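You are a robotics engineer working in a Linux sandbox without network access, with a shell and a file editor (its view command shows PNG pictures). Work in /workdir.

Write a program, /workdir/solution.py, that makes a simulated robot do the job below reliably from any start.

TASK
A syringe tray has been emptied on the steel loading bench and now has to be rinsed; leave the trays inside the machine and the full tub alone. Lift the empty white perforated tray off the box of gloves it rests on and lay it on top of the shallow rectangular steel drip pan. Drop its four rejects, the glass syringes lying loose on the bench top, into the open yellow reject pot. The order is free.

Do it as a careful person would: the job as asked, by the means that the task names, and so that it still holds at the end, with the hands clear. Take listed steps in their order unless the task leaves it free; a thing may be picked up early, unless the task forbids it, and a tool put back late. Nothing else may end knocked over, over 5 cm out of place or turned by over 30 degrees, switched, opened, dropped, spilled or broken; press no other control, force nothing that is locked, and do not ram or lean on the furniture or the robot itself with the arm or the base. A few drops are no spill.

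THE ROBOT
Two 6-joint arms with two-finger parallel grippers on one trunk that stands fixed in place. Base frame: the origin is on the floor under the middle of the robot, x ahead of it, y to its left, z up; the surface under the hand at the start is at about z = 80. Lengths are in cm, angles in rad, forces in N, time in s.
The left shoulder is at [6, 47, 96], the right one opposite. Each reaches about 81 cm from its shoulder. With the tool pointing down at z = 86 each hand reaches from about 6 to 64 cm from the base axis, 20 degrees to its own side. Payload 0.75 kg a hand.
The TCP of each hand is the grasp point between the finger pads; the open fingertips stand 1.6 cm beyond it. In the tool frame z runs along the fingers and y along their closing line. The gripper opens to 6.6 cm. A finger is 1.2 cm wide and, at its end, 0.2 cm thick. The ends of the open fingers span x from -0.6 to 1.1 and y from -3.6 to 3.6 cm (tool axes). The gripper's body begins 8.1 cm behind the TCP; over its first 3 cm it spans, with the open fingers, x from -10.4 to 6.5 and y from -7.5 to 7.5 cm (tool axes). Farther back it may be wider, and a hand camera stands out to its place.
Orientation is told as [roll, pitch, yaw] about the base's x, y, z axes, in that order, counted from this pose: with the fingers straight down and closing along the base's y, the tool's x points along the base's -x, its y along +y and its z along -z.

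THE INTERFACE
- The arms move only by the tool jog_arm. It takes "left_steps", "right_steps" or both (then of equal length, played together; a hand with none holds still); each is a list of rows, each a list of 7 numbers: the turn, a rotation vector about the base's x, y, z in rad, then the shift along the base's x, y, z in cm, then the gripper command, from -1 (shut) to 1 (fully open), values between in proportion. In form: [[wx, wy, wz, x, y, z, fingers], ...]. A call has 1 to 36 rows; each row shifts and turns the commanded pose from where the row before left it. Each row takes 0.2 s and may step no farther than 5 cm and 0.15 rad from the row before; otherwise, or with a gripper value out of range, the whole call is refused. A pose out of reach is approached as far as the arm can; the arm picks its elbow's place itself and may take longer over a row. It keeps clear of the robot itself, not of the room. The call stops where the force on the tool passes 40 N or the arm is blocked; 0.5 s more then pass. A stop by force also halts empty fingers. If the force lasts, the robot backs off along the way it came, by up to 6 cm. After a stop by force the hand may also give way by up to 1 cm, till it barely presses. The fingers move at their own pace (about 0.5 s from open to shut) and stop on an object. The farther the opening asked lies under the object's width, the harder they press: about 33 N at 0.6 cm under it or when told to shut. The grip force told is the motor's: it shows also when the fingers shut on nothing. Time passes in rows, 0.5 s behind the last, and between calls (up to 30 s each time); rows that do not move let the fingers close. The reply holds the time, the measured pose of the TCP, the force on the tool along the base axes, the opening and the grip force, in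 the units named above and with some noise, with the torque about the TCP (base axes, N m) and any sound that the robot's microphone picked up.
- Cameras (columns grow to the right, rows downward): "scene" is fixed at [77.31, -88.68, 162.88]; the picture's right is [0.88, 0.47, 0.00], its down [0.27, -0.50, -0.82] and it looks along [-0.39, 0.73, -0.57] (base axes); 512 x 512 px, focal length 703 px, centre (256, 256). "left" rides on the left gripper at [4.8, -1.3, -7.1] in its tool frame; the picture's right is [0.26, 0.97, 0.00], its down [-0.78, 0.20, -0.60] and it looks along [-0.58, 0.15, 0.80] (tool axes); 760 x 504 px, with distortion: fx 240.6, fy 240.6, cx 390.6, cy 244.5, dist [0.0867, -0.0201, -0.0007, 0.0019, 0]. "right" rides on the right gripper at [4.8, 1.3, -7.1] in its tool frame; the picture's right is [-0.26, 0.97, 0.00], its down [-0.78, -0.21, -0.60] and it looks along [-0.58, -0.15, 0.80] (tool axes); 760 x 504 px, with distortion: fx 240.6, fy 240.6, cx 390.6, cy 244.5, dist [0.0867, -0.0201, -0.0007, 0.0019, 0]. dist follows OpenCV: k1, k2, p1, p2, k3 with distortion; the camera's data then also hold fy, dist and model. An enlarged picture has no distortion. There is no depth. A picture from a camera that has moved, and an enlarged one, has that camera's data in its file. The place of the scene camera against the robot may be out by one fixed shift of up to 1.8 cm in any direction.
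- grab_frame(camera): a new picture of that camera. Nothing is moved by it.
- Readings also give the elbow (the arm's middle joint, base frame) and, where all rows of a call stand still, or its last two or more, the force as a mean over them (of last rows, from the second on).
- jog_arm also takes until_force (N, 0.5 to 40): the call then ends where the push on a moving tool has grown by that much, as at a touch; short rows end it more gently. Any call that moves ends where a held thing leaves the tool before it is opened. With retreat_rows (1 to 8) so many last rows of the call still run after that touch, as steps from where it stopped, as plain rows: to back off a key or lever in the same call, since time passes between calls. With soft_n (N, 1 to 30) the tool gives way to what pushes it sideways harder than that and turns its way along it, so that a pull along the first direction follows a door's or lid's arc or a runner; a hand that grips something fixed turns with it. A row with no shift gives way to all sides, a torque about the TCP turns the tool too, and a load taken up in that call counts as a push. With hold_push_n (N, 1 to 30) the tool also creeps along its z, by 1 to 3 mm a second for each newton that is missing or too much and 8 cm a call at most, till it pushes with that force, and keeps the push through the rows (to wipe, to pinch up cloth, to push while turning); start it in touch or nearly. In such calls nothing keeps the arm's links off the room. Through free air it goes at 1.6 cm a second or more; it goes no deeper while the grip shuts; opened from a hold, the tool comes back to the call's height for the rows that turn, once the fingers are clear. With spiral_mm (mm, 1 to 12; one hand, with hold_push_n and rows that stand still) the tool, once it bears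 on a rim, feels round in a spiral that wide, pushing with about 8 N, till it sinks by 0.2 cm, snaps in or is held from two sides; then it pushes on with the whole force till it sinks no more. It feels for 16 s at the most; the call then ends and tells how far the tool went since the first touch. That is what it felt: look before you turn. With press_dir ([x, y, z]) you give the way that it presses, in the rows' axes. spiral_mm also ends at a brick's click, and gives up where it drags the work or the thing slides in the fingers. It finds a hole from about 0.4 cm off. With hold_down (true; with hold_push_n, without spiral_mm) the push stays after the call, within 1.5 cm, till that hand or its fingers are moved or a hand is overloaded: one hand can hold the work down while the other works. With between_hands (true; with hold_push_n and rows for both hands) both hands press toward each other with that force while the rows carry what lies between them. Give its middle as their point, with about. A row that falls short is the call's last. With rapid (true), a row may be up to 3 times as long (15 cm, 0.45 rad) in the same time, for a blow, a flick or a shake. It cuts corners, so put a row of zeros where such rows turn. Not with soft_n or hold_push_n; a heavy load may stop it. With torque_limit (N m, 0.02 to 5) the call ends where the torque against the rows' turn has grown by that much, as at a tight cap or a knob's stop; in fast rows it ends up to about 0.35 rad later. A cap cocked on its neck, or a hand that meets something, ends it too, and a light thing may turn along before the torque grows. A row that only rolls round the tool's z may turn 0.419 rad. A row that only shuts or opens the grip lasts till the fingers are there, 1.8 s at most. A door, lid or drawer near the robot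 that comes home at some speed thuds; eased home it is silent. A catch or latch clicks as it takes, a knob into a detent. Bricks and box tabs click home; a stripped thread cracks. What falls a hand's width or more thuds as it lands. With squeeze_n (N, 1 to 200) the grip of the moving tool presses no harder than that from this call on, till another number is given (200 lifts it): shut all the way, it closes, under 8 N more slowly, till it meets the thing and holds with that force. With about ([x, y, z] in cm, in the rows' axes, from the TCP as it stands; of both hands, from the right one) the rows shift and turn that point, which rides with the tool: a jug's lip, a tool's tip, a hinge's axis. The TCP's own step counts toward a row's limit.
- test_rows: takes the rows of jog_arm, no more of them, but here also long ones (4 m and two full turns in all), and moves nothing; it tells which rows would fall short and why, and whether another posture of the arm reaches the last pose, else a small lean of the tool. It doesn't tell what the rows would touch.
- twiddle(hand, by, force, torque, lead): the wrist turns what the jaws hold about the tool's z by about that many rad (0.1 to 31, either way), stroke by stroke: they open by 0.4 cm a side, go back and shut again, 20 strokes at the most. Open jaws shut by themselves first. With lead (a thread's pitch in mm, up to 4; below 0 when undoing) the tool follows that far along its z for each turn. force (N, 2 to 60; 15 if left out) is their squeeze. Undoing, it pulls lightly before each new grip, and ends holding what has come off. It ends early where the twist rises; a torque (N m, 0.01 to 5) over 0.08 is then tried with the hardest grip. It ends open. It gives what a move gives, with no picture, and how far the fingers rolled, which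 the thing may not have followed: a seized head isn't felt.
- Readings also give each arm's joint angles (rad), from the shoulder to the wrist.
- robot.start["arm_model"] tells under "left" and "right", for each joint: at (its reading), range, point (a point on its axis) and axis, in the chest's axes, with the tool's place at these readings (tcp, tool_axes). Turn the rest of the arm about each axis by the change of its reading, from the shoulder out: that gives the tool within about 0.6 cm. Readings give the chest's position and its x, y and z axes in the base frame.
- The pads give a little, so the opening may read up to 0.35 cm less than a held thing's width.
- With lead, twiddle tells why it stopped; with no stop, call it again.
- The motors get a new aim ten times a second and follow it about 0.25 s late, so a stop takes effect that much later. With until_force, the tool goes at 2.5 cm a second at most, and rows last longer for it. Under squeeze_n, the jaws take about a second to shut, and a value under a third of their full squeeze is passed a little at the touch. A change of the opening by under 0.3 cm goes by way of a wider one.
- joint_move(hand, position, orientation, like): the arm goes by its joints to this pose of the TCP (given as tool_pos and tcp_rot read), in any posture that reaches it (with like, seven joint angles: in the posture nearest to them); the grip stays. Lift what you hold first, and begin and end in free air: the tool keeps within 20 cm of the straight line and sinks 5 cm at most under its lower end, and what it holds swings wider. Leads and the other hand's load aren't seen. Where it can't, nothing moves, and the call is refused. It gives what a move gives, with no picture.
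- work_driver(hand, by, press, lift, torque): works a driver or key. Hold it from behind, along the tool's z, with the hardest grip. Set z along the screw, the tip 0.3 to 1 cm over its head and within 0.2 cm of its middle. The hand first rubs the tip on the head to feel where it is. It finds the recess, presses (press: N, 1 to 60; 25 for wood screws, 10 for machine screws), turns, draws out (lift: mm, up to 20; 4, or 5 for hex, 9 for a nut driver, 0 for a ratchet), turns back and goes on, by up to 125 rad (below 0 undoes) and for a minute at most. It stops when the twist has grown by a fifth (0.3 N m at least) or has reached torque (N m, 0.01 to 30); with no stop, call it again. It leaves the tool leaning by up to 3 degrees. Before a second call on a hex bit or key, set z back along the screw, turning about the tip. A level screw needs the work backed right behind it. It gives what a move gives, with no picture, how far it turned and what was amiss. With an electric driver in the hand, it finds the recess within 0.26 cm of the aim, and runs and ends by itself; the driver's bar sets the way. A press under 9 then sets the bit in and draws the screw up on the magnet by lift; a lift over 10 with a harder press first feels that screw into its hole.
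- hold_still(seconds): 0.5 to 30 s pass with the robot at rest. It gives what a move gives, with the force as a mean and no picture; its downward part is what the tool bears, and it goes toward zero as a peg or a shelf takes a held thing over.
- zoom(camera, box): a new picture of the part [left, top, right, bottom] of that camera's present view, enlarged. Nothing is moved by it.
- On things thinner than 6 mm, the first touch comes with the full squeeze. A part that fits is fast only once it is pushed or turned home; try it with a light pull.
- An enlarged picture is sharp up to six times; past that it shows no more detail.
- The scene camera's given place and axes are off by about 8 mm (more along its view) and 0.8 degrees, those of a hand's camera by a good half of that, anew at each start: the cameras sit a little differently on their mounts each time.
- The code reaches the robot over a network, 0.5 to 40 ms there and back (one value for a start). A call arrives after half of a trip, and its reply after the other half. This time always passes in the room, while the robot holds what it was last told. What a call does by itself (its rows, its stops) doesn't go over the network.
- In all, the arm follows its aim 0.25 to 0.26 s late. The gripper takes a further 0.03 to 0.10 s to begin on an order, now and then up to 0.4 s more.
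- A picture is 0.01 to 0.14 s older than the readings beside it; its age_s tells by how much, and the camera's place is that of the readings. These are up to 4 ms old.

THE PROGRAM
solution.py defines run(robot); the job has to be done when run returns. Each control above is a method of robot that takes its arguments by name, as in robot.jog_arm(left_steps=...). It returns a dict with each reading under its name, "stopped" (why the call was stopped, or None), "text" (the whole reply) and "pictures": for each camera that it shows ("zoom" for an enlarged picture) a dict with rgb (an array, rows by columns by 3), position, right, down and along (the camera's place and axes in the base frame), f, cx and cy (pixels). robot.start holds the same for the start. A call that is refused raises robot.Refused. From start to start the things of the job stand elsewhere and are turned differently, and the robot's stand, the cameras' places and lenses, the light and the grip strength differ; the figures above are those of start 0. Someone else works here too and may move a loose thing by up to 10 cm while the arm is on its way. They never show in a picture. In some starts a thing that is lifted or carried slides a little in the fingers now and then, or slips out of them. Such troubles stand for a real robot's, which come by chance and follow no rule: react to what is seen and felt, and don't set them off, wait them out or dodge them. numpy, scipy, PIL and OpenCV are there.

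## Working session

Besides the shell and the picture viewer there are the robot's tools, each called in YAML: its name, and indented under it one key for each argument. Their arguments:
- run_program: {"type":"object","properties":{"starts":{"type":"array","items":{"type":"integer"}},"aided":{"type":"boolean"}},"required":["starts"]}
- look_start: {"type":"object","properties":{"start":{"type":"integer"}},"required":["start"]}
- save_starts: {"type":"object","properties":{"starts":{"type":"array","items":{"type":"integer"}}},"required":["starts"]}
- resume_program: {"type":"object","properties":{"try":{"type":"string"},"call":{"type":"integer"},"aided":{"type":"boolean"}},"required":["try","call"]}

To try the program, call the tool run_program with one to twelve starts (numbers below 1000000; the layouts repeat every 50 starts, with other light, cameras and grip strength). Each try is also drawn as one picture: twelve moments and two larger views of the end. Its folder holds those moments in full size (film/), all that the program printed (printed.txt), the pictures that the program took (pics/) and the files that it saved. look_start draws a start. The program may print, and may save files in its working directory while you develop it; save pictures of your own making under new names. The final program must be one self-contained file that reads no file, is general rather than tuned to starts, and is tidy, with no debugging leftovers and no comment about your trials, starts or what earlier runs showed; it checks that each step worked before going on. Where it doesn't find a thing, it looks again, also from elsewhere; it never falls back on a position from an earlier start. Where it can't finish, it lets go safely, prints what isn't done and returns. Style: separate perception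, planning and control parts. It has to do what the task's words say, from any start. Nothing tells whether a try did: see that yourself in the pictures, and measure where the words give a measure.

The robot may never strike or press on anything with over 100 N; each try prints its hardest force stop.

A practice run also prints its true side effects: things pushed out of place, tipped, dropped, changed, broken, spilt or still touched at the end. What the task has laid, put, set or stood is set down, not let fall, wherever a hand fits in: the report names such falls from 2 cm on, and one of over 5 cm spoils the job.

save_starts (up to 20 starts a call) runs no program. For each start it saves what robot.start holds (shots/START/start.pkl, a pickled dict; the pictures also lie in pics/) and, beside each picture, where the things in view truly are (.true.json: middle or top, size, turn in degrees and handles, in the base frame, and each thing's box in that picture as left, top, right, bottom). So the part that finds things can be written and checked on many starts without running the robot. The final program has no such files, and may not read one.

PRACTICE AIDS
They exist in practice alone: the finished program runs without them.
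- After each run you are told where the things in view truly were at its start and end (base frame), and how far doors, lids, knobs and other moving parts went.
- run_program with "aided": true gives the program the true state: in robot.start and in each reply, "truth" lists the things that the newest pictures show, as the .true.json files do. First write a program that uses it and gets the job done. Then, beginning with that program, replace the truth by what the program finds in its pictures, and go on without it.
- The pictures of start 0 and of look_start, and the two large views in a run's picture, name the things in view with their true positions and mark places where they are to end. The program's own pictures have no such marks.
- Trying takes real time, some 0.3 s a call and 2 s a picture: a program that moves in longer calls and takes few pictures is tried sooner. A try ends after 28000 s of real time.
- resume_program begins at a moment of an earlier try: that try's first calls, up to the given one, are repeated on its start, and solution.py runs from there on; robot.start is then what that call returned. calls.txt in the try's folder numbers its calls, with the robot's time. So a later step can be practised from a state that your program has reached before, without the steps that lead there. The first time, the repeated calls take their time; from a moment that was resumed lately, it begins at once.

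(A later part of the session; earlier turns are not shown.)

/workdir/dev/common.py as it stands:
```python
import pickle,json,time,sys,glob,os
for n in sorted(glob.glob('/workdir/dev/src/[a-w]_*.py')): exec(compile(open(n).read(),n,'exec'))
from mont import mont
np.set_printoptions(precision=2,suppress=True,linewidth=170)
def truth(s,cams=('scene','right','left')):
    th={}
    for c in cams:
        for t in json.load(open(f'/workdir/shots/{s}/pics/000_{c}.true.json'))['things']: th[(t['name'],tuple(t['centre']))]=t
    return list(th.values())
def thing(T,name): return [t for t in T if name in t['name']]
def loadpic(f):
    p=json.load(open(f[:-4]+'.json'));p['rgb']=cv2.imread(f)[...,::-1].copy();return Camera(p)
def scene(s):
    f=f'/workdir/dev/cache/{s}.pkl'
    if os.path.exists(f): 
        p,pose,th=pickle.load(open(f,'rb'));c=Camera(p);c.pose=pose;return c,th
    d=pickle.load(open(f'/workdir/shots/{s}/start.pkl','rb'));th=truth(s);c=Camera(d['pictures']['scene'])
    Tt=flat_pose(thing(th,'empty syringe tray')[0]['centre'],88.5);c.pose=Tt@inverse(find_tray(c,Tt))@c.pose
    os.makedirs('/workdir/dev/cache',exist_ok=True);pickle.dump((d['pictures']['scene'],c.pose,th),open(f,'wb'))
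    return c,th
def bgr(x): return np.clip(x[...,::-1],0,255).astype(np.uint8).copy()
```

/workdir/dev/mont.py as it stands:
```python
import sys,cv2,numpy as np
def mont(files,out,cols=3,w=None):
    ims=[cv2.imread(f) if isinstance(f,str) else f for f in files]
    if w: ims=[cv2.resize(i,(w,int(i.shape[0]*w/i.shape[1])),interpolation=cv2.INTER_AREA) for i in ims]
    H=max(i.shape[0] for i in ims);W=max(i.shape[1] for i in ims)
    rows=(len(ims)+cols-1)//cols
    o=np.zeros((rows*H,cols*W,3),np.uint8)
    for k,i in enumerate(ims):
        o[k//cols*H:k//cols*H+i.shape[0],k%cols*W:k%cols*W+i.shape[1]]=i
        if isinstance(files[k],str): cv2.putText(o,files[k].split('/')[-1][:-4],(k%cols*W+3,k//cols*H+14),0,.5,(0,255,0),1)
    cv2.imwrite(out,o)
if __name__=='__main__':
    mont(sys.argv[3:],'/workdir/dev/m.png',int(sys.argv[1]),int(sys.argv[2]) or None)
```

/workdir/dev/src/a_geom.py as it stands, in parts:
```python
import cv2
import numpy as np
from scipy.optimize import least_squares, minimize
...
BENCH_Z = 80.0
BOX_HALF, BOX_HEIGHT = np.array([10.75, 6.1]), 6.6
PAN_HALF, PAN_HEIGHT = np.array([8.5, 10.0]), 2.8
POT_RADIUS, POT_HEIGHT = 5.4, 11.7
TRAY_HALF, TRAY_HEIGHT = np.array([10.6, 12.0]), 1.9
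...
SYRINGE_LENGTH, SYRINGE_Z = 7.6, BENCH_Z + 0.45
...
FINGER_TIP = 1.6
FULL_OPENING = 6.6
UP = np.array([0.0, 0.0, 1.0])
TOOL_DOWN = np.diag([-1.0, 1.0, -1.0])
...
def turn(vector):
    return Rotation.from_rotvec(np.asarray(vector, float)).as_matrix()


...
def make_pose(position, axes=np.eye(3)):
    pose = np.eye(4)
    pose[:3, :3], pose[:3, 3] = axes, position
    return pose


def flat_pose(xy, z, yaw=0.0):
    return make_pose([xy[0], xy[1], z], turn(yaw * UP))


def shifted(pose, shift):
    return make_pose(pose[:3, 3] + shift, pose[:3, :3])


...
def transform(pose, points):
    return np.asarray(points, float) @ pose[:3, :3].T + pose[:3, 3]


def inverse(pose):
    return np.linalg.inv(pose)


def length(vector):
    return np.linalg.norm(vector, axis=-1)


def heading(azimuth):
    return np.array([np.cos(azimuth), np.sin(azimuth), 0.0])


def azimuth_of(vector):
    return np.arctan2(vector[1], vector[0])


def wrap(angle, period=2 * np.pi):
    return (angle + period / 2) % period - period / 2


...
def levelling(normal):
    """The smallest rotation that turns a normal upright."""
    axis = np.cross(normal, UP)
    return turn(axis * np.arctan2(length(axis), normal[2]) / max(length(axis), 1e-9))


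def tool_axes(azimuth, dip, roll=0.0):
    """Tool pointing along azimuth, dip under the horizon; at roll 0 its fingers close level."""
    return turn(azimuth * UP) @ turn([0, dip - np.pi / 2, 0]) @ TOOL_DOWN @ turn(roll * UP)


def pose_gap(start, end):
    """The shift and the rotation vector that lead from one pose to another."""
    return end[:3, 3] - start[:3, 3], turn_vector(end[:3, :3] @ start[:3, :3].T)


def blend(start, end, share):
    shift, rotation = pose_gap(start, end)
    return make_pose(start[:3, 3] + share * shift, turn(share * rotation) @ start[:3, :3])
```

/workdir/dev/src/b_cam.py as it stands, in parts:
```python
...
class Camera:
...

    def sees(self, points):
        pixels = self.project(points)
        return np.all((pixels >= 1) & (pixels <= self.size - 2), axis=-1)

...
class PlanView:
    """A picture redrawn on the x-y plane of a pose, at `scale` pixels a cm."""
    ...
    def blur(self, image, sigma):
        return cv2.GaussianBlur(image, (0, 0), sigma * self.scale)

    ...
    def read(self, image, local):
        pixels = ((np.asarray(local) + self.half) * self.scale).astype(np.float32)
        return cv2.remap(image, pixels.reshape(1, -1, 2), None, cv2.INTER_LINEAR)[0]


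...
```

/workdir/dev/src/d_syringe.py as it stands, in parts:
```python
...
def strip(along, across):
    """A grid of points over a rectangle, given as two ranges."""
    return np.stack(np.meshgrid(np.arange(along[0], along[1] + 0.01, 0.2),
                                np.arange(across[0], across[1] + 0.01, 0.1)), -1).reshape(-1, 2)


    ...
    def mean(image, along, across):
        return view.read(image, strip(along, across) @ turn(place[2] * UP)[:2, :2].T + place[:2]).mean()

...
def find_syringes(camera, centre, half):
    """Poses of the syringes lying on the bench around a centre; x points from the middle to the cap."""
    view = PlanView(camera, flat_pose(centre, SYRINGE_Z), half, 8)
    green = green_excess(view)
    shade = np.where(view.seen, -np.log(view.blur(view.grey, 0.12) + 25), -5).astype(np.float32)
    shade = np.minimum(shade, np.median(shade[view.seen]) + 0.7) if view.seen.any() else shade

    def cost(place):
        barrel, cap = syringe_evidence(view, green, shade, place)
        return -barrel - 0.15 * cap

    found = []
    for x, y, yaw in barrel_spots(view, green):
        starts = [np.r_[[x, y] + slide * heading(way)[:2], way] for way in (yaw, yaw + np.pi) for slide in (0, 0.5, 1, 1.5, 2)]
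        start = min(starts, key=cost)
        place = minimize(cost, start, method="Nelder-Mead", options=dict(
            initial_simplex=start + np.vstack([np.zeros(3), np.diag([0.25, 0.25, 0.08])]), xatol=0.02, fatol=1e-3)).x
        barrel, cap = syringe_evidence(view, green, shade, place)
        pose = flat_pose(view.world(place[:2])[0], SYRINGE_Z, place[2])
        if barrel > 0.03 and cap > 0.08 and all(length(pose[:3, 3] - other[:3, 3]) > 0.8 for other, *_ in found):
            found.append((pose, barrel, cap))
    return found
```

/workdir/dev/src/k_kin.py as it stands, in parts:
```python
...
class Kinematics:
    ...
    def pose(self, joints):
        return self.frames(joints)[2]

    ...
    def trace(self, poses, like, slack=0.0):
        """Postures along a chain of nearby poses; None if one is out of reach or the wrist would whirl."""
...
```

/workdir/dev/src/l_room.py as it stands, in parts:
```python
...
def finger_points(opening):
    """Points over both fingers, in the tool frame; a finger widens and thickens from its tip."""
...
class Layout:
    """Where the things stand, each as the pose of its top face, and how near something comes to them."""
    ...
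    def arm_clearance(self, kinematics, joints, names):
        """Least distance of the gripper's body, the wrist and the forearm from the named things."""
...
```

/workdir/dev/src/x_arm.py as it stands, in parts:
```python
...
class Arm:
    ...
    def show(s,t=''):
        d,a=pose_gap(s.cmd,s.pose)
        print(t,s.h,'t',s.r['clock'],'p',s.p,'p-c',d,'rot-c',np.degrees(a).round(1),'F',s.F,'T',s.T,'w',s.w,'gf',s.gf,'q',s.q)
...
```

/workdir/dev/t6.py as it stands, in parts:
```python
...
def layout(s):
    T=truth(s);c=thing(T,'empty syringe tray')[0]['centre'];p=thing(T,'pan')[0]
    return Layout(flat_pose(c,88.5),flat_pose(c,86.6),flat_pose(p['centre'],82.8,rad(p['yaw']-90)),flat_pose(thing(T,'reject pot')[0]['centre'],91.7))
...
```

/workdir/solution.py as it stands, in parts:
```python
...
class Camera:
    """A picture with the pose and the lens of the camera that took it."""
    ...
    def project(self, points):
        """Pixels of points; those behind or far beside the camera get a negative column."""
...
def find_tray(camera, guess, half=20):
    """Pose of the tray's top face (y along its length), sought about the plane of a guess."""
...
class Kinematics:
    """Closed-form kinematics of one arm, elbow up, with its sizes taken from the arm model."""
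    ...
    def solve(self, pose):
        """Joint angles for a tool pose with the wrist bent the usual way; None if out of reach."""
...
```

```bash
cd /workdir/dev; python3 - <<'E'
import re
s=open('src/b_cam.py').read()
s=s.replace('''    def sees(self, points):''','''    def rays(self, pixels):
        """Unit sight lines through pixels, in the base frame."""
        flat = cv2.undistortPoints(((pixels - self.centre) / self.focal)[:, None], np.eye(3), self.dist)[:, 0]
        rays = np.c_[flat, np.ones(len(flat))] @ self.pose[:3, :3].T
        return rays / length(rays)[:, None]

    def sees(self, points):''')
open('src/b_cam.py','w').write(s)
s=open('src/a_geom.py').read()
s=s.replace('POT_RADIUS, POT_HEIGHT = 5.4, 11.7','POT_RADIUS, POT_FOOT_RADIUS, POT_HEIGHT = 5.4, 4.7, 11.7')
open('src/a_geom.py','w').write(s)
E
cat > src/e_pot.py <<'E'
def yellow_outline(camera):
    """Pixels on the outline of the largest patch of strong yellow; None if there is none."""
    red, green, blue = cv2.GaussianBlur(camera.rgb, (0, 0), 0.8).transpose(2, 0, 1)
    yellow = (green - blue > 0.45 * (green + 20)) & (green > 0.55 * red) & (green < 1.1 * red)
    mask = cv2.morphologyEx(yellow.astype(np.uint8), cv2.MORPH_OPEN, np.ones((3, 3), np.uint8))
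    outlines = cv2.findContours(mask, cv2.RETR_EXTERNAL, cv2.CHAIN_APPROX_NONE)[0]
    largest = max(outlines, key=cv2.contourArea, default=None)
    return None if largest is None or cv2.contourArea(largest) < 400 else largest[:, 0] + 0.5


def find_pot(camera, play=0.0):
    """Pose of the pot's rim, fitted to its silhouette; play (cm) is the doubt about the camera's height."""
    outline = yellow_outline(camera)
    if outline is None:
        return None
    eye, rays = camera.pose[:3, 3], camera.rays(outline)
    sight = rays.mean(axis=0) / length(rays.mean(axis=0))
    facing = levelling(sight)
    around = np.array([heading(angle) for angle in np.linspace(0, 2 * np.pi, 72, endpoint=False)])
    model = np.vstack([around * POT_RADIUS, around * POT_FOOT_RADIUS - POT_HEIGHT * UP])

    def extent(lines):
        lines = lines @ facing.T
        return (lines / np.maximum(lines[:, 2:], 1e-3)) @ around.T

    def pose_at(step):
        return make_pose([step[0], step[1], BENCH_Z + POT_HEIGHT + play * step[2]], turn(0.05 * play * np.r_[step[3:], 0]))

    def overhang(step):
        rim = pose_at(step)
        return (extent(transform(rim, model) - eye).max(axis=0) - seen) * length(rim[:3, 3] - eye)

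    def misfit(step):
        # Something in front of the pot can only make its silhouette smaller.
        gaps = overhang(step)
        return np.r_[np.where(gaps > 0, 0.3 * np.tanh(gaps / 0.3), gaps), 0.3 * step[2:]]

    seen = extent(rays).max(axis=0)
    if sight[2] > -0.1:
        return None
    starts = [eye + sight * (BENCH_Z + height - eye[2]) / sight[2] for height in (3, 7, 11)]
    fit = min((least_squares(misfit, np.r_[start[:2], 0, 0, 0]) for start in starts), key=lambda fit: fit.cost)
    gaps = overhang(fit.x)
    if np.mean(np.abs(gaps) < 0.3) < 0.45 or gaps.min() < -0.8:
        return None
    return make_pose(pose_at(fit.x)[:3, 3])


E
cat > t8.py <<'E'
from common import *
import common
for rb in (4.4,4.7,5.0):
    common.POT_FOOT_RADIUS=rb;E=[]
    for s in range(40):
        c,T=scene(s);P=find_pot(c)
        if P is None: print(s,None);continue
        d=P[:2,3]-thing(T,'reject pot')[0]['centre'][:2];w=c.pose[:2,2]/length(c.pose[:2,2]);E.append([d@w,d@[w[1],-w[0]]])
        if length(d)>.4:print(s,d)
    print(rb,np.mean(E,0),np.std(E,0))
common.POT_FOOT_RADIUS=4.7
for f in sorted(glob.glob('/workdir/runs/006_start2/pics/*_right.png')):
    c=loadpic(f);t=time.time();P=find_pot(c,1.);print(f[-13:],c.pose[:3,3],None if P is None else P[:3,3]-[31.3,15.6,91.7],round(time.time()-t,2))
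E
python3 t8.py
```

```text
36 [-0.5  -0.36]
4.4 [0.04 0.01] [0.16 0.09]
2 [-0.47  0.05]
5 [-0.46  0.02]
8 [-0.46  0.01]
17 [-0.43 -0.09]
21 [-0.48 -0.03]
24 [-0.41  0.04]
30 [-0.45  0.06]
31 [-0.47 -0.02]
35 [-0.51  0.23]
36 [-0.77 -0.44]
4.7 [0.25 0.02] [0.18 0.11]
0 [-0.15  0.42]
2 [-0.66  0.07]
4 [-0.57 -0.07]
5 [-0.8   0.03]
6 [-0.46 -0.12]
7 [-0.3  -0.34]
8 [-0.65  0.02]
10 [-0.39  0.18]
11 [-0.47 -0.27]
12 [-0.45  0.2 ]
14 [-0.4  -0.14]
15 [-0.17 -0.5 ]
16 [-0.44  0.29]
17 [-0.67 -0.1 ]
19 [-0.36 -0.24]
20 [-0.43  0.23]
21 [-0.64 -0.06]
22 [0.27 0.48]
23 [-0.36 -0.38]
24 [-0.71  0.04]
26 [-0.42  0.26]
28 [-0.39  0.23]
30 [-0.62  0.08]
31 [-0.62 -0.06]
33 [-0.46  0.24]
34 [-0.36  0.38]
35 [-0.72  0.32]
36 [-1.   -0.46]
37 [-0.4   0.23]
38 [-0.42  0.4 ]
5.0 [0.43 0.03] [0.27 0.14]
000_right.png [ 22.62  -8.49 117.43] [-0.19 -1.81 -0.88] 0.08
003_right.png [ 21.27  -2.   107.57] [ 0.14 -1.15 -0.89] 0.09
008_right.png [21.19 -1.65 93.06] None 0.1
012_right.png [21.18 -1.6  92.86] None 0.1
018_right.png [21.2  -1.52 96.42] None 0.2
026_right.png [ 25.63   7.19 104.01] [ 0.36 -1.41 -0.24] 0.11
031_right.png [25.64  7.19 97.05] [ 0.3  -0.7  -0.36] 0.1
034_right.png [ 18.01 -17.92 105.53] None 0.02
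040_right.png [21.25 -6.69 92.85] None 0.08
045_right.png [21.25 -6.59 92.74] None 0.1
052_right.png [21.18 -6.47 96.75] None 0.36
060_right.png [ 26.04   7.36 103.42] [ 0.37 -1.33 -0.1 ] 0.12
064_right.png [26.05  7.55 96.46] [ 0.35 -0.8  -0.23] 0.1
068_right.png [ 18.66 -20.7  105.79] None 0.01
074_right.png [ 21.23 -11.64  92.89] None 0.01
079_right.png [ 21.41 -11.27  89.57] None 0.01
086_right.png [ 21.28 -11.58  93.79] None 0.01
094_right.png [ 26.69   7.62 103.02] [ 0.36 -1.38 -0.22] 0.13
099_right.png [26.61  7.56 94.71] [ 0.21 -1.06 -0.29] 0.1
102_right.png [ 19.98 -23.64 104.55] None 0.01
107_right.png [ 21.16 -16.73  93.14] None 0.01
111_right.png [ 21.22 -16.62  92.34] None 0.01
117_right.png [ 21.17 -16.62  96.66] None 0.01
125_right.png [ 27.02   7.72 102.88] [ 0.23 -1.73 -0.22] 0.14
130_right.png [26.85  7.55 93.78] [-0.12 -1.78  0.1 ] 0.08
```

```bash
cd /workdir/dev; sed -i 's/5.4, 4.7, 11.7/5.4, 4.35, 11.7/' src/a_geom.py
cat > src/f_pan.py <<'E'
def pan_sides(count):
    """Points along the four sides of the pan's rim, and the outward normal at each."""
    normals = np.array([[1, 0], [0, 1], [-1, 0], [0, -1]], float)[:, None]
    along = np.linspace(-0.85, 0.85, count)[None, :, None] * normals[..., ::-1]
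    return (normals + along) * PAN_HALF, np.broadcast_to(normals, along.shape)


def in_sight(camera, view, tray):
    """Which places of a plan view are in the picture and not behind the tray."""
    if tray is None:
        return view.seen
    eye, places = transform(inverse(tray), camera.pose[:3, 3]), transform(inverse(tray), view.points)
    share = (eye[2] + TRAY_HEIGHT / 2) / (eye[2] - places[..., 2:])
    crossing = eye[:2] + share * (places[..., :2] - eye[:2])
    return view.seen & ~(np.all(np.abs(crossing) < TRAY_HALF + 1, axis=-1) & (share[..., 0] > 0))


def search_pan(camera, centre, half, tray):
    """Rough pose of the pan's rim: where a rectangle of dark walls stands out from the bench."""
    scale, border, levels = 2, 16, []
    for height in (PAN_HEIGHT / 2, PAN_HEIGHT, 0):
        view = PlanView(camera, flat_pose(centre, BENCH_Z + height), np.asarray(half) + border, 3 * scale)
        level = np.where(in_sight(camera, view, tray), np.log(view.blur(view.grey, 0.25) + 20), np.nan)
        levels.append(level[::3, ::3])

    def around(level, offset):
        col, row = np.round((offset + border) * scale).astype(int)
        return level[row:row + len(level) - 2 * border * scale, col:col + level.shape[1] - 2 * border * scale]

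    best = (-np.inf,)
    for yaw in np.arange(0, np.pi, np.pi / 45):
        sides = []
        for points, normals in zip(*[part @ turn(yaw * UP)[:2, :2].T for part in pan_sides(8)]):
            steps = [np.maximum(around(levels[1], p + 0.8 * n), around(levels[2], p + 1.2 * n)) - around(levels[0], p - 0.3 * n)
                     for p, n in zip(points, normals)]
            sides.append(np.nan_to_num(np.clip(steps, -0.2, 0.4)).mean(axis=0))
        score = np.mean(sides, axis=0)
        row, col = np.unravel_index(np.argmax(score), score.shape)
        if score[row, col] > best[0]:
            best = score[row, col], flat_pose(centre[:2] + np.array([col, row]) / scale - half, BENCH_Z + PAN_HEIGHT, yaw)
    return best


def fit_pan(camera, rough, tray):
    """Pose of the pan's rim fitted to the edges near a rough pose, and how much of each side shows an edge."""
    view = PlanView(camera, rough, 14, 10)
    level = np.log(view.grey + 20)
    points, normals = pan_sides(24)
    edges = []
    for axis, sigma in ((1, (0.8, 4)), (0, (4, 0.8))):
        slope = np.abs(np.gradient(cv2.GaussianBlur(level, (0, 0), sigma[0], sigmaY=sigma[1]), axis=axis)) * view.scale
        edges.append((view.blur(np.minimum(slope, 0.8) / 0.8, 0.12) * in_sight(camera, view, tray)).astype(np.float32))

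    def support(place):
        moved = points @ turn(place[2] * UP)[:2, :2].T + place[:2]
        return np.array([view.read(edges[side % 2], moved[side]).mean() for side in range(4)])

    shifts = np.arange(-1.5, 1.6, 0.25)
    start = max(([x, y, yaw] for x in shifts for y in shifts for yaw in np.arange(-0.09, 0.1, 0.03)),
                key=lambda place: support(np.array(place)).sum())
    place = minimize(lambda place: -support(place).sum(), start, method="Nelder-Mead", options=dict(
        initial_simplex=start + np.vstack([np.zeros(3), np.diag([0.15, 0.15, 0.015])]), xatol=0.01, fatol=1e-3)).x
    return rough @ flat_pose(place[:2], 0, place[2]), support(place)


E
cat > t9.py <<'E'
from common import *
ims=[]
for s in range(40):
    c,T=scene(s);tr=flat_pose(thing(T,'empty syringe tray')[0]['centre'],88.5);p=thing(T,'pan')[0]
    t=time.time();sc,R=search_pan(c,np.array([52.,0]),(24,40),tr);t1=time.time()-t;P,sup=fit_pan(c,R,tr)
    e=lambda P:np.r_[P[:2,3]-p['centre'][:2],np.degrees(wrap(azimuth_of(P[:3,1])-np.radians(p['yaw']),np.pi))]
    print(s,round(sc,2),e(R),e(P),sup,round(t1,1),round(time.time()-t-t1,1))
E
python3 t9.py
```

```text
0 0.4 [ 0.2 -0.7 -0. ] [ 0.09 -0.13 -0.01] [0.92 0.81 0.85 0.93] 1.3 0.3
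1 0.4 [ 0.  -0.4 -1. ] [ 0.2   0.19 -0.15] [0.87 0.85 0.94 0.82] 1.2 0.3
2 0.4 [-0.4 -0.2  2. ] [ 0.25 -0.04  0.57] [0.91 0.92 0.35 0.71] 1.0 0.4
3 0.4 [-0.2  0.3 -2. ] [0.07 0.38 0.09] [0.94 0.97 0.96 0.9 ] 1.3 0.2
4 0.4 [-0.2  0.   0. ] [0.18 0.16 0.01] [0.93 0.88 0.93 0.97] 0.9 0.3
5 0.39 [ 0.4 -0.3  4. ] [ 0.34  0.07 -0.08] [0.91 0.95 0.93 0.97] 1.2 0.3
6 0.39 [0.  0.1 2. ] [0.24 0.24 0.59] [0.88 0.95 0.92 0.96] 1.3 0.3
7 0.32 [-0.5  0.1  3. ] [0.05 0.25 0.06] [0.84 0.94 0.96 0.79] 1.2 0.3
8 0.38 [ 0.  0. -2.] [0.18 0.3  0.24] [0.96 0.83 0.93 0.84] 1.2 0.3
9 0.4 [ 0.  -0.1 -2. ] [0.01 0.27 0.  ] [0.92 0.91 0.94 0.96] 1.0 0.2
10 0.4 [-0.7  0.4  0. ] [ 0.15 -0.08 -0.49] [0.94 0.82 0.8  0.82] 1.0 0.3
11 0.4 [-0.3 -0.1  1. ] [0.14 0.22 0.49] [0.86 0.89 0.51 0.88] 1.3 0.3
12 0.4 [0.  0.2 3. ] [ 0.16 -0.03  0.05] [0.74 0.9  0.95 0.82] 1.3 0.4
13 0.39 [ 0.3 -0.5 -1. ] [ 0.1  -0.27  0.16] [0.84 0.85 0.75 0.76] 1.3 0.3
14 0.27 [ 0.2  0.5 -1. ] [ 0.18  0.27 -0.42] [0.47 0.91 0.86 0.5 ] 1.4 0.4
15 0.25 [-0.2 -0.6  1. ] [-0.02  0.29 -0.26] [0.52 0.97 0.81 0.  ] 1.2 0.3
16 0.35 [ 0.2  0.  -2. ] [ 0.13 -0.09 -0.31] [0.61 0.75 0.94 0.91] 1.3 0.3
17 0.4 [-0.4 -0.3  0. ] [ 0.29  0.06 -0.05] [0.93 0.97 0.92 0.77] 1.2 0.3
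18 0.37 [-0.4 -0.4 -6. ] [-0.07 -0.16 -0.84] [0.92 0.84 0.73 0.86] 1.2 0.2
19 0.34 [-0.3 -0.4  1. ] [0.01 0.27 0.25] [0.83 0.92 0.83 0.94] 1.3 0.3
20 0.4 [-0.3  0.5  1. ] [ 0.23  0.06 -0.18] [0.68 0.84 0.9  0.83] 1.2 0.3
21 0.29 [0.5 0.9 0. ] [0.11 0.31 0.  ] [0.6  0.11 0.77 0.99] 1.0 0.3
22 0.4 [-0.3 -0.3  3. ] [-0.15 -0.12  0.36] [0.94 0.88 0.88 0.94] 1.2 0.3
23 0.4 [ 0.2  0.5 -3. ] [0.27 0.26 0.57] [0.93 0.89 0.92 0.67] 1.2 0.3
24 0.4 [-0.3 -0.3 -1. ] [ 0.29  0.05 -0.28] [0.94 0.92 0.95 0.92] 1.3 0.3
25 0.39 [ 0.3  0.4 -1. ] [ 0.21  0.25 -0.4 ] [0.81 0.91 0.86 0.88] 1.3 0.3
26 0.22 [0.4 0.1 6. ] [0.35 0.   0.79] [0.33 0.92 0.69 0.  ] 1.2 0.3
27 0.39 [ 0.1 -0.2 -2. ] [ 0.07 -0.26 -0.03] [0.92 0.91 0.92 0.92] 1.3 0.4
28 0.35 [0.3 0.  0. ] [ 0.11 -0.11  0.29] [0.75 0.74 0.74 0.49] 1.2 0.4
29 0.3 [ 0.2  0.4 -6. ] [0.19 0.1  0.23] [0.84 0.22 0.75 0.95] 1.2 0.3
30 0.39 [-0.2 -0.5  1. ] [0.06 0.09 0.58] [0.7  0.87 0.67 0.68] 1.3 0.3
31 0.4 [-0.2 -0.1  2. ] [ 0.25  0.43 -0.99] [0.98 0.94 0.94 0.51] 1.1 0.3
32 0.4 [ 0.2  0.6 -4. ] [0.27 0.24 0.38] [0.92 0.89 0.81 0.92] 1.2 0.3
33 0.4 [0.3 0.2 3. ] [0.15 0.03 0.3 ] [0.84 0.87 0.9  0.85] 1.3 0.3
34 0.4 [ 0.5 -0.4 -1. ] [ 0.08 -0.3   0.04] [0.94 0.85 0.85 0.75] 1.2 0.3
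35 0.4 [-0.3  0.   0. ] [ 0.13 -0.19 -0.43] [0.84 0.79 0.85 0.68] 0.9 0.2
36 0.38 [ 0.1  0.4 -1. ] [0.57 0.13 1.01] [0.96 0.97 0.72 0.55] 1.0 0.3
37 0.4 [0.1 0.2 1. ] [ 0.12 -0.04 -0.53] [0.9  0.87 0.91 0.92] 1.2 0.3
38 0.4 [ 0.2 -0.3 -2. ] [ 0.07 -0.1  -0.31] [0.9  0.9  0.9  0.93] 1.3 0.3
39 0.4 [ 0.1 -0.2 -1. ] [ 0.16 -0.16 -0.52] [0.88 0.92 0.9  0.9 ] 1.3 0.3
```

```bash
cd /workdir/dev; python3 - <<'E'
s=open('src/f_pan.py').read()
s=s.rstrip('\n')+'''


def find_pan(camera, centre, half, tray=None):
    """Pose of the pan's rim (y along its length) within a rectangle of bench; None unless three sides show."""
    contrast, rough = search_pan(camera, centre, half, tray)
    if contrast < 0.18:
        return None
    pose, support = fit_pan(camera, rough, tray)
    return pose if np.sort(support)[1] > 0.3 and support.mean() > 0.45 else None


'''
open('src/f_pan.py','w').write(s)
s=open('src/d_syringe.py').read()
s=s.replace("if barrel > 0.03 and cap > 0.08 and","if barrel > 0.022 and").replace("found.append((pose, barrel, cap))","found.append(pose)\n            print('      syr', pose[:2, 3], round(np.degrees(place[2])), round(float(barrel), 3), round(float(cap), 2))  #dbg").replace("for other, *_ in found","for other in found")
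open('src/d_syringe.py','w').write(s)
E
cat > src/m_plan.py <<'E'
def steps_between(start, end, size):
    """Evenly spaced joint angles after start up to end, no joint turning by more than size a step."""
    return list(np.linspace(start, end, int(np.abs(end - start).max() / size) + 2)[1:])


def plan_route(kinematics, layout, start, end, load, names):
    """Postures from one to another, with the arm raised at the shoulder as far as it takes to pass the things."""
    def clearance(joints):
        return min(layout.arm_clearance(kinematics, joints, names),
                   layout.clearance(transform(kinematics.pose(joints), load), names))

    enough, routes = min(3.5, clearance(start) - 0.3, clearance(end) - 0.3), []
    for hops in sorted(((a, b) for a in (0, 0.12, 0.25, 0.4) for b in (0, 0.12, 0.25, 0.4)), key=sum):
        corners = [start, start - hops[0] * np.eye(6)[1], end - hops[1] * np.eye(6)[1], end]
        route = [joints for a, b in zip(corners, corners[1:]) if np.any(a != b) for joints in steps_between(a, b, 0.06)]
        routes.append((min(map(clearance, route), default=enough), route))
        if routes[-1][0] >= enough:
            break
    return max(routes, key=lambda option: option[0])[1]


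def backed(pose, distance):
    """A tool pose drawn back along its fingers."""
    return shifted(pose, -distance * pose[:3, 2])


def syringe_grasp(syringe, style):
    """Tool pose with the fingertips on the bench around a syringe's barrel."""
    flip, pitch, lean, swivel = style
    axes = syringe[:3, :3] @ turn([lean, 0, 0]) @ turn([0, pitch, 0]) @ turn((flip + swivel) * UP) @ TOOL_DOWN
    tips = transform(syringe, [-0.3, 0, 0]) + axes[:, 2] * (SYRINGE_Z - BENCH_Z) / -axes[2, 2]
    return make_pose(tips - axes @ [0.25, 0, FINGER_TIP], axes)


def plan_syringe_grasp(kinematics, layout, syringe, others):
    """The cost, style and opening of the best way to take a syringe; None if the arm has none."""
    names, options = ("pot", "pan", "box", "tray", "stand"), []
    styles = itertools.product((0, np.pi), np.radians([0, -15, 15, -30, 30]), np.radians([0, -8, 8, -16, 16]),
                               np.radians([0, -15, 15]))
    for style in styles:
        grasp = syringe_grasp(syringe, style)
        chain = kinematics.trace([grasp, backed(grasp, HOVER)], WRIST_DOWN, 0.05)
        if chain is None or abs(chain[0][5]) > 2.7:
            continue
        effort = np.abs(style[1:]) @ [1.5, 5, 3] + 0.2 * abs(chain[0][5])
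        room = min(layout.arm_clearance(kinematics, joints, names) for joints in chain)
        for opening in (3.2, 2.2):
            fingers = transform(grasp, finger_points(opening))
            gap = min([layout.clearance(fingers, names)]
                      + [cKDTree(transform(other, SYRINGE_BODY)).query(fingers)[0].min() for other in others])
            if room > 0.3:
                options.append((effort + 1.2 * max(0, 2.8 - room) + 2 * max(0, 1.0 - gap) + 0.3 * (opening < 3), style, opening))
    return min(options, key=lambda option: option[0], default=None)


def drop_poses(pot, held, style):
    """Tool poses to view the pot, to wait over it and to let go of a syringe in its mouth."""
    azimuth, dip, height = style
    axes = tool_axes(azimuth, dip)
    release = make_pose(pot[:3, 3] + height * UP - axes @ held[:3, 3], axes)
    above = shifted(release, max(2.0 + SYRINGE_LENGTH / 2 * abs(axes[2] @ held[:3, 0]) - height, 1) * UP)
    return backed(above, 6), above, release


def plan_drop(kinematics, layout, held):
    """The cost and style of the best way to bring a held syringe into the pot; None if it is out of reach."""
    radial, options = azimuth_of(layout.pot[:3, 3] - kinematics.shoulder), []
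    for swing, dip in itertools.product(np.radians([0, -20, 20]), np.radians([80, 70, 60, 50, 42, 35])):
        for height in np.arange(-4, 3.1, 0.5):
            style = (radial + swing, dip, height)
            poses = drop_poses(layout.pot, held, style)
            chain = kinematics.trace(poses, WRIST_DOWN, 0.03)
            if chain is None or min(joints[4] for joints in chain) < 0.15:
                continue
            room = min(layout.arm_clearance(kinematics, chain[2], ("pot", "box", "tray")),
                       layout.clearance(transform(poses[2], finger_points(DROP_OPENING)), ["pot wall"]))
            if room > 1.7:
                spare = layout.clearance(transform(poses[2] @ held, SYRINGE_BODY), ["pot wall"])
                options.append((0.3 * height + 2 * max(0, 1.8 - spare) + abs(swing), style))
                break
    return min(options, key=lambda option: option[0], default=None)


E
cat > src/p_arm.py <<'E'
# --------------------------------------------------------------------------- control

class Setback(Exception):
    """A step did not work out; the text tells how."""


class Arm:
    """One arm with its gripper and camera. Poses are its readings, put right by the error last measured."""

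    def __init__(self, robot, side, readings):
        self.robot, self.side, self.readings = robot, side, readings
        self.kinematics = Kinematics(robot.start["arm_model"][side], np.array(robot.start["chest position"]))
        self.opening = FULL_OPENING
        self.forget_error()

    @property
    def read_pose(self):
        axes = Rotation.from_euler("xyz", self.readings[f"{self.side}_tcp_rot"]).as_matrix() @ TOOL_DOWN
        return make_pose(self.readings[f"{self.side}_tool_pos"], axes)

    @property
    def pose(self):
        return nudged(self.read_pose, *self.error)

    @property
    def joints(self):
        return np.array(self.readings[f"{self.side}_joint angles"])[Kinematics.JOINTS]

    @property
    def width(self):
        return self.readings[f"{self.side}_gripper_width"]

    def forget_error(self):
        self.error = np.zeros(3), np.zeros(3)

    def learn_pose(self, true_pose):
        self.error = pose_gap(self.read_pose, true_pose)

    def as_read(self, pose):
        return nudged(pose, -self.error[0], -self.error[1])

    def look(self):
        camera = Camera(self.robot.grab_frame(camera=self.side)["pictures"][self.side])
        camera.pose = self.pose @ inverse(self.read_pose) @ camera.pose
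        return camera

    def jog(self, moves, **options):
        """Plays (rotation, shift, opening) rows; raises a Setback where the arm is stopped or falls short."""
        for first in range(0, len(moves), 36):
            batch = moves[first:first + 36]
            rows = [[*map(float, rotation), *map(float, shift), float(2 * opening / FULL_OPENING - 1)]
                    for rotation, shift, opening in batch]
            reply = self.robot.jog_arm(**{f"{self.side}_steps": rows}, **options)
            self.readings.update(reply)
            self.opening = batch[-1][2]
            trace_call(self, reply, len(rows), options)  #dbg
            if reply["stopped"] or "out of reach" in reply["text"]:
                raise Setback(f"the {self.side} arm was held up: {reply['stopped'] or 'out of reach'}")

    def follow(self, poses, pace=2.0, openings=None, **options):
        """Moves through poses in straight lines, at about `pace` cm a row."""
        moves, last = [], self.pose
        for pose, opening in zip(poses, [self.opening] * len(poses) if openings is None else openings):
            shift, rotation = pose_gap(last, pose)
            count = int(max(length(shift), 30 * length(rotation)) / pace) + 1
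            moves += [(rotation / count, shift / count, opening)] * count
            last = pose
        self.jog(moves + [(np.zeros(3), np.zeros(3), moves[-1][2])], **options)

    def settle(self, pose, tolerance=0.25, pace=1.5):
        """Moves to a pose and takes up what the soft joints leave over."""
        for _ in range(4):
            shift, rotation = pose_gap(self.pose, pose)
            if length(shift) < tolerance and length(rotation) < 0.12 * tolerance:
                break
            self.follow([pose], pace)

    def grip(self, opening, rows=3, **options):
        self.jog([(np.zeros(3), np.zeros(3), opening)] * rows, **options)

    def follow_joints(self, route, pace):
        self.follow([nudged(self.kinematics.pose(joints), *self.error) for joints in route], pace)

    def travel(self, pose, layout, names, load=None, pace=4.0):
        """Moves to a pose over the named things, keeping the way that the wrist is bent."""
        goal = self.kinematics.solve(self.as_read(pose), self.joints, -0.1)
        if goal is None:
            raise Setback(f"the {self.side} arm cannot reach {np.round(pose[:3, 3])}")
        points = finger_points(self.opening) if load is None else np.vstack([finger_points(self.opening), load])
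        self.follow_joints(plan_route(self.kinematics, layout, self.joints, goal, points, names) or [goal], pace)


E
cat > src/r_job.py <<'E'
class Job:
    def __init__(self, robot):
        self.robot = robot
        readings = dict(robot.start)
        self.left, self.right = Arm(robot, "left", readings), Arm(robot, "right", readings)
        self.scene = Camera(robot.start["pictures"]["scene"])
        self.scene_fix = np.eye(4)

    def overview(self, centre=None, radius=0):
        if centre is None:
            camera = Camera(self.robot.grab_frame(camera="scene")["pictures"]["scene"])
        else:
            seen_at = transform(inverse(self.scene_fix), centre)
            half = int(min(radius * self.scene.focal[0] / length(seen_at - self.scene.pose[:3, 3]), self.scene.size.min() / 2 - 1))
            col, row = np.clip(self.scene.project(seen_at), half, self.scene.size - 1 - half).astype(int).tolist()
            camera = Camera(self.robot.zoom(camera="scene", box=[col - half, row - half, col + half, row + half])["pictures"]["zoom"])
        camera.pose = self.scene_fix @ camera.pose
        return camera

    def take_stock(self):
        seen = find_tray(self.scene, flat_pose([50, 10], 88.5), (32, 50))
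        seen = find_tray(self.overview(seen[:3, 3], 18), seen)
        level = make_pose(np.r_[seen[:2, 3], BENCH_Z + BOX_HEIGHT + TRAY_HEIGHT], levelling(seen[:3, 2]) @ seen[:3, :3])
        self.scene_fix = level @ inverse(seen)
        camera = self.overview()
        self.layout = Layout(level, shifted(level, -TRAY_HEIGHT * UP), find_pan(camera, np.array([52., 0]), (24, 40), level), find_pot(camera))
        print("layout", level[:3, 3], self.layout.pan[:3, 3], self.layout.pot[:3, 3])

    def pick_syringe(self, arm, syringe, style, opening):
        arm.opening = opening
        arm.travel(backed(syringe_grasp(syringe, style), HOVER), self.layout, ALL_THINGS)
        for height in (2.0, 0.8):
            near = find_syringes(arm.look(), syringe[:3, 3], 8)
            found = min(near, key=lambda pose: length(pose[:3, 3] - syringe[:3, 3]), default=None)
            if found is None or length(found[:3, 3] - syringe[:3, 3]) > 3:
                raise Setback("the syringe is no longer where it was seen")
            syringe = found
            grasp = syringe_grasp(syringe, style)
            arm.settle(backed(grasp, height), 0.3)
        arm.grip(opening, 4, hold_push_n=3)
        arm.look()
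        arm.grip(1.6, 4, hold_push_n=3)
        arm.grip(0, 6, squeeze_n=15)
        arm.look()
        held = inverse(grasp) @ syringe
        arm.follow([shifted(arm.pose, 6 * UP)], 1.5)
        arm.look()
        if arm.width < 0.3:
            raise Setback("the fingers missed the syringe")
        return held

    def drop_syringe(self, arm, held):
        plan = plan_drop(arm.kinematics, self.layout, held)
        print("drop", plan)
        view, above, release = drop_poses(self.layout.pot, held, plan[1])
        arm.travel(view, self.layout, ALL_THINGS, transform(held, SYRINGE_BODY), 3)
        pot = find_pot(arm.look(), 1.0)
        print("pot", None if pot is None else pot[:3, 3])
        view, above, release = drop_poses(pot, held, plan[1])
        arm.settle(above, 0.4)
        pot = find_pot(arm.look(), 1.0)
        print("pot", None if pot is None else pot[:3, 3])
        arm.settle(release, 0.4)
        self.overview(release[:3, 3], 15)
        arm.grip(DROP_OPENING, 4)
        arm.follow([above, view], 2.5)
        arm.look()

    def run(self):
        self.take_stock()
        self.left.travel(make_pose([25, 55, 115], TOOL_DOWN), self.layout, ALL_THINGS)
        arm = self.right
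        for attempt in range(6):
            arm.opening = FULL_OPENING
            arm.travel(make_pose([26, -10, 104], tool_axes(0, np.radians(95))), self.layout, ALL_THINGS)
            camera = arm.look()
            syringes = find_syringes(camera, [30, -10], (16, 26))
            if not syringes:
                break
            pot = find_pot(camera, 1.0)
            print("pot in survey", None if pot is None else pot[:3, 3])
            syringe = min(syringes, key=lambda pose: pose[1, 3])
            plan = plan_syringe_grasp(arm.kinematics, self.layout, syringe, [s for s in syringes if s is not syringe])
            print("grasp", plan)
            try:
                self.drop_syringe(arm, self.pick_syringe(arm, syringe, *plan[1:]))
            except Setback as setback:
                print("SETBACK", setback)


def run(robot):
    Job(robot).run()
E
python3 - <<'E'
s=open('/workdir/dev/src/a_geom.py').read()
s=s.replace('import cv2\n','import itertools\n\nimport cv2\n')
s=s.replace('''UP = np.array''','''HOVER, DROP_OPENING = 6.0, 2.2
WRIST_DOWN, WRIST_UP = np.eye(6)[4], -np.eye(6)[4]
ALL_THINGS = ("bench", "stand", "pot", "pan", "box", "tray")
UP = np.array''')
s=s.replace('''def blend(start, end, share):
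    shift, rotation = pose_gap(start, end)
    return make_pose(start[:3, 3] + share * shift, turn(share * rotation) @ start[:3, :3])
''','''def nudged(pose, shift, rotation):
    """A pose shifted, and turned about its own origin."""
    return make_pose(pose[:3, 3] + shift, turn(rotation) @ pose[:3, :3])
''')
open('/workdir/dev/src/a_geom.py','w').write(s)
E
cat > src/x_debug.py <<'E'


np.set_printoptions(precision=2, suppress=True, linewidth=170)
def trace_call(arm, reply, n, options):
    extra = [l for l in reply['text'].split('\n') if not l.startswith(('left_', 'right_', 'clock', 'chest')) and 'joints allow' not in l and l.strip()]
    print(f"   {arm.side[0]} t={reply['clock']} n={n} {options or ''} p={arm.read_pose[:3, 3]} w={arm.width} gf={reply[arm.side + '_grasp_force']} F={np.array(reply[arm.side + '_wrist_force']).round(0)} q={arm.joints}", extra or '')
E
mv src/x_arm.py old_x_arm.py
cat > build.sh <<'E'
#!/bin/bash
cd /workdir/dev
if [ "$1" = final ]; then cat src/[a-w]_*.py | grep -v '#dbg$' > ../solution.py; else cat src/[a-x]_*.py $1 > ../solution.py; fi
python3 -c "import ast;ast.parse(open('/workdir/solution.py').read())" && wc -l ../solution.py
E
chmod +x build.sh; ./build.sh
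```

```text
896 ../solution.py
```

run_program:
  starts: [2]

```text
start 2: the program ran to its end; ended at 152 s after 108 calls; force stops 0; side effects: none; picture: runs/009_start2/film.png
truly, at the start (base frame, cm): empty syringe tray middle [52.0, 23.0, 87.5], turned -90.0 degrees; steel drip pan middle [45.9, -4.8, 81.4], turned 60.0 degrees; sound sample syringe middle [25.9, -3.0, 80.5], turned -90.0 degrees; reject pot middle [31.3, 15.6, 85.9], turned 94.0 degrees; sound sample syringe middle [25.9, -8.0, 80.5], turned -90.0 degrees; sound sample syringe middle [25.9, -13.0, 80.5], turned -90.0 degrees; cracked sample syringe middle [25.9, -18.0, 80.5], turned -90.0 degrees; tip cap middle [22.5, -8.0, 80.4], turned -90.0 degrees; tip cap middle [22.5, -13.0, 80.4], turned -90.0 degrees; tip cap middle [22.5, -3.0, 80.4], turned -90.0 degrees; tip cap middle [22.5, -18.0, 80.4], turned -90.0 degrees; magnifying glass middle [51.5, 69.5, 80.9], turned -85.0 degrees; sponge middle [51.0, 50.0, 81.6]; batch card middle [63.0, 72.0, 80.0], turned -86.0 degrees; wiping cloth middle [57.8, 91.8, 80.1]
truly, at the end (base frame, cm): empty syringe tray middle [52.0, 23.0, 87.5], turned -90.0 degrees; steel drip pan middle [45.9, -4.8, 81.4], turned 60.0 degrees; sound sample syringe middle [33.1, 14.5, 81.4], turned 0.0 degrees; reject pot middle [31.3, 15.7, 85.9], turned 94.0 degrees; cracked sample syringe middle [29.3, 15.7, 80.9], turned 97.0 degrees; tip cap middle [30.9, 12.0, 81.8], turned 0.0 degrees; right bench drawer middle [37.8, -19.8, 67.3], slid to 0.0 (shut 0.0, open 34.0); sponge middle [51.0, 50.0, 81.6]
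truly, parts that move: right bench drawer slides from 0 (shut) to 340 (open) mm: 0 at the start, 0 to 0 on the way, 0 at the end
.0 F=[-0. -1.  1.] q=[ 1.18  0.67  1.25  0.01  0.4  -0.01] 
   r t=110.0 n=6  p=[30.21 10.37 98.89] w=2.15 gf=0.1 F=[10. 19. -1.] q=[ 1.17  0.46  1.36 -0.    0.51  0.  ] 
   r t=114.8 n=20  p=[ 25.56 -10.16 104.84] w=6.56 gf=0.0 F=[-2.  1. -8.] q=[1.07 0.24 1.29 0.04 1.67 1.06] 
      syr [25.71 -4.85] 182 0.048 0.41
pot in survey [30.61 13.88 91.21]
grasp (np.float64(0.21655938642105102), (3.141592653589793, np.float64(0.0), np.float64(0.0), np.float64(0.0)), 3.2)
   r t=121.1 n=10  p=[26.36 -5.05 89.15] w=3.17 gf=0.0 F=[2. 3. 6.] q=[1.12 0.44 1.52 0.01 1.14 1.08] 
      syr [25.92 -4.07] 182 0.037 0.39
   r t=123.1 n=5  p=[26.32 -4.48 83.27] w=3.17 gf=0.0 F=[ -7. -14.   2.] q=[1.13 0.57 1.51 0.   1.07 1.09] 
   r t=124.0 n=2  p=[26.51 -3.99 83.59] w=3.17 gf=0.1 F=[ -6. -15.   2.] q=[1.13 0.58 1.49 0.   1.07 1.09] 
      syr [26.03 -3.78] 182 0.041 0.43
   r t=125.4 n=2  p=[26.52 -3.84 82.44] w=3.17 gf=0.1 F=[ -6. -14.   4.] q=[1.13 0.6  1.49 0.   1.05 1.09] 
   r t=126.7 n=4 {'hold_push_n': 3} p=[26.62 -3.62 81.88] w=3.17 gf=0.1 F=[-3. -7.  5.] q=[1.13 0.61 1.49 0.   1.03 1.09] 
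   r t=128.7 n=4 {'hold_push_n': 3} p=[26.65 -3.39 81.74] w=1.65 gf=1.2 F=[-1. -0. 12.] q=[1.13 0.62 1.49 0.01 1.02 1.09] 
   r t=131.2 n=6 {'squeeze_n': 15} p=[26.7  -3.57 81.7 ] w=0.68 gf=24.5 F=[-3. -9. 12.] q=[1.12 0.62 1.49 0.01 1.02 1.09] 
   r t=133.0 n=6  p=[26.44 -4.04 85.07] w=0.68 gf=24.4 F=[ 0. -2. -9.] q=[1.13 0.57 1.45 0.01 1.16 1.09] 
drop (np.float64(0.15), (np.float64(1.1748042811209016), np.float64(0.7330382858376184), np.float64(0.5)))
   r t=138.7 n=23  p=[ 30.3   11.38 103.61] w=0.68 gf=24.7 F=[ 0. -0.  4.] q=[ 1.16  0.45  1.24  0.11  0.6  -0.1 ] 
pot [32.04 14.77 90.73]
   r t=140.8 n=7  p=[31.79 13.89 96.16] w=0.68 gf=24.1 F=[ -8. -21.  -0.] q=[ 1.17  0.62  1.19  0.02  0.51 -0.02] 
   r t=141.8 n=2  p=[31.95 14.4  96.73] w=0.68 gf=24.3 F=[ -8. -22.  -4.] q=[ 1.17  0.63  1.16 -0.01  0.51  0.01] 
pot [31.81 14.83 91.28]
   r t=143.3 n=4  p=[31.74 14.48 93.12] w=0.68 gf=24.4 F=[1. 4. 6.] q=[ 1.17  0.67  1.23  0.01  0.39 -0.01] 
   r t=144.2 n=2  p=[31.73 14.46 92.35] w=0.68 gf=24.3 F=[-0.  1.  4.] q=[ 1.17  0.68  1.23  0.01  0.39 -0.02] 
   r t=145.6 n=4  p=[31.75 14.42 92.28] w=2.19 gf=0.0 F=[0. 3. 6.] q=[ 1.17  0.68  1.23  0.02  0.39 -0.02] 
   r t=147.3 n=6  p=[30.43 10.38 98.43] w=2.19 gf=0.1 F=[ 8. 20. -1.] q=[ 1.17  0.47  1.35  0.    0.52 -0.01] 
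   r t=152.0 n=20  p=[ 25.8   -9.9  104.91] w=6.58 gf=0.0 F=[ 0.  1. -8.] q=[1.06 0.26 1.27 0.04 1.68 1.06]
```

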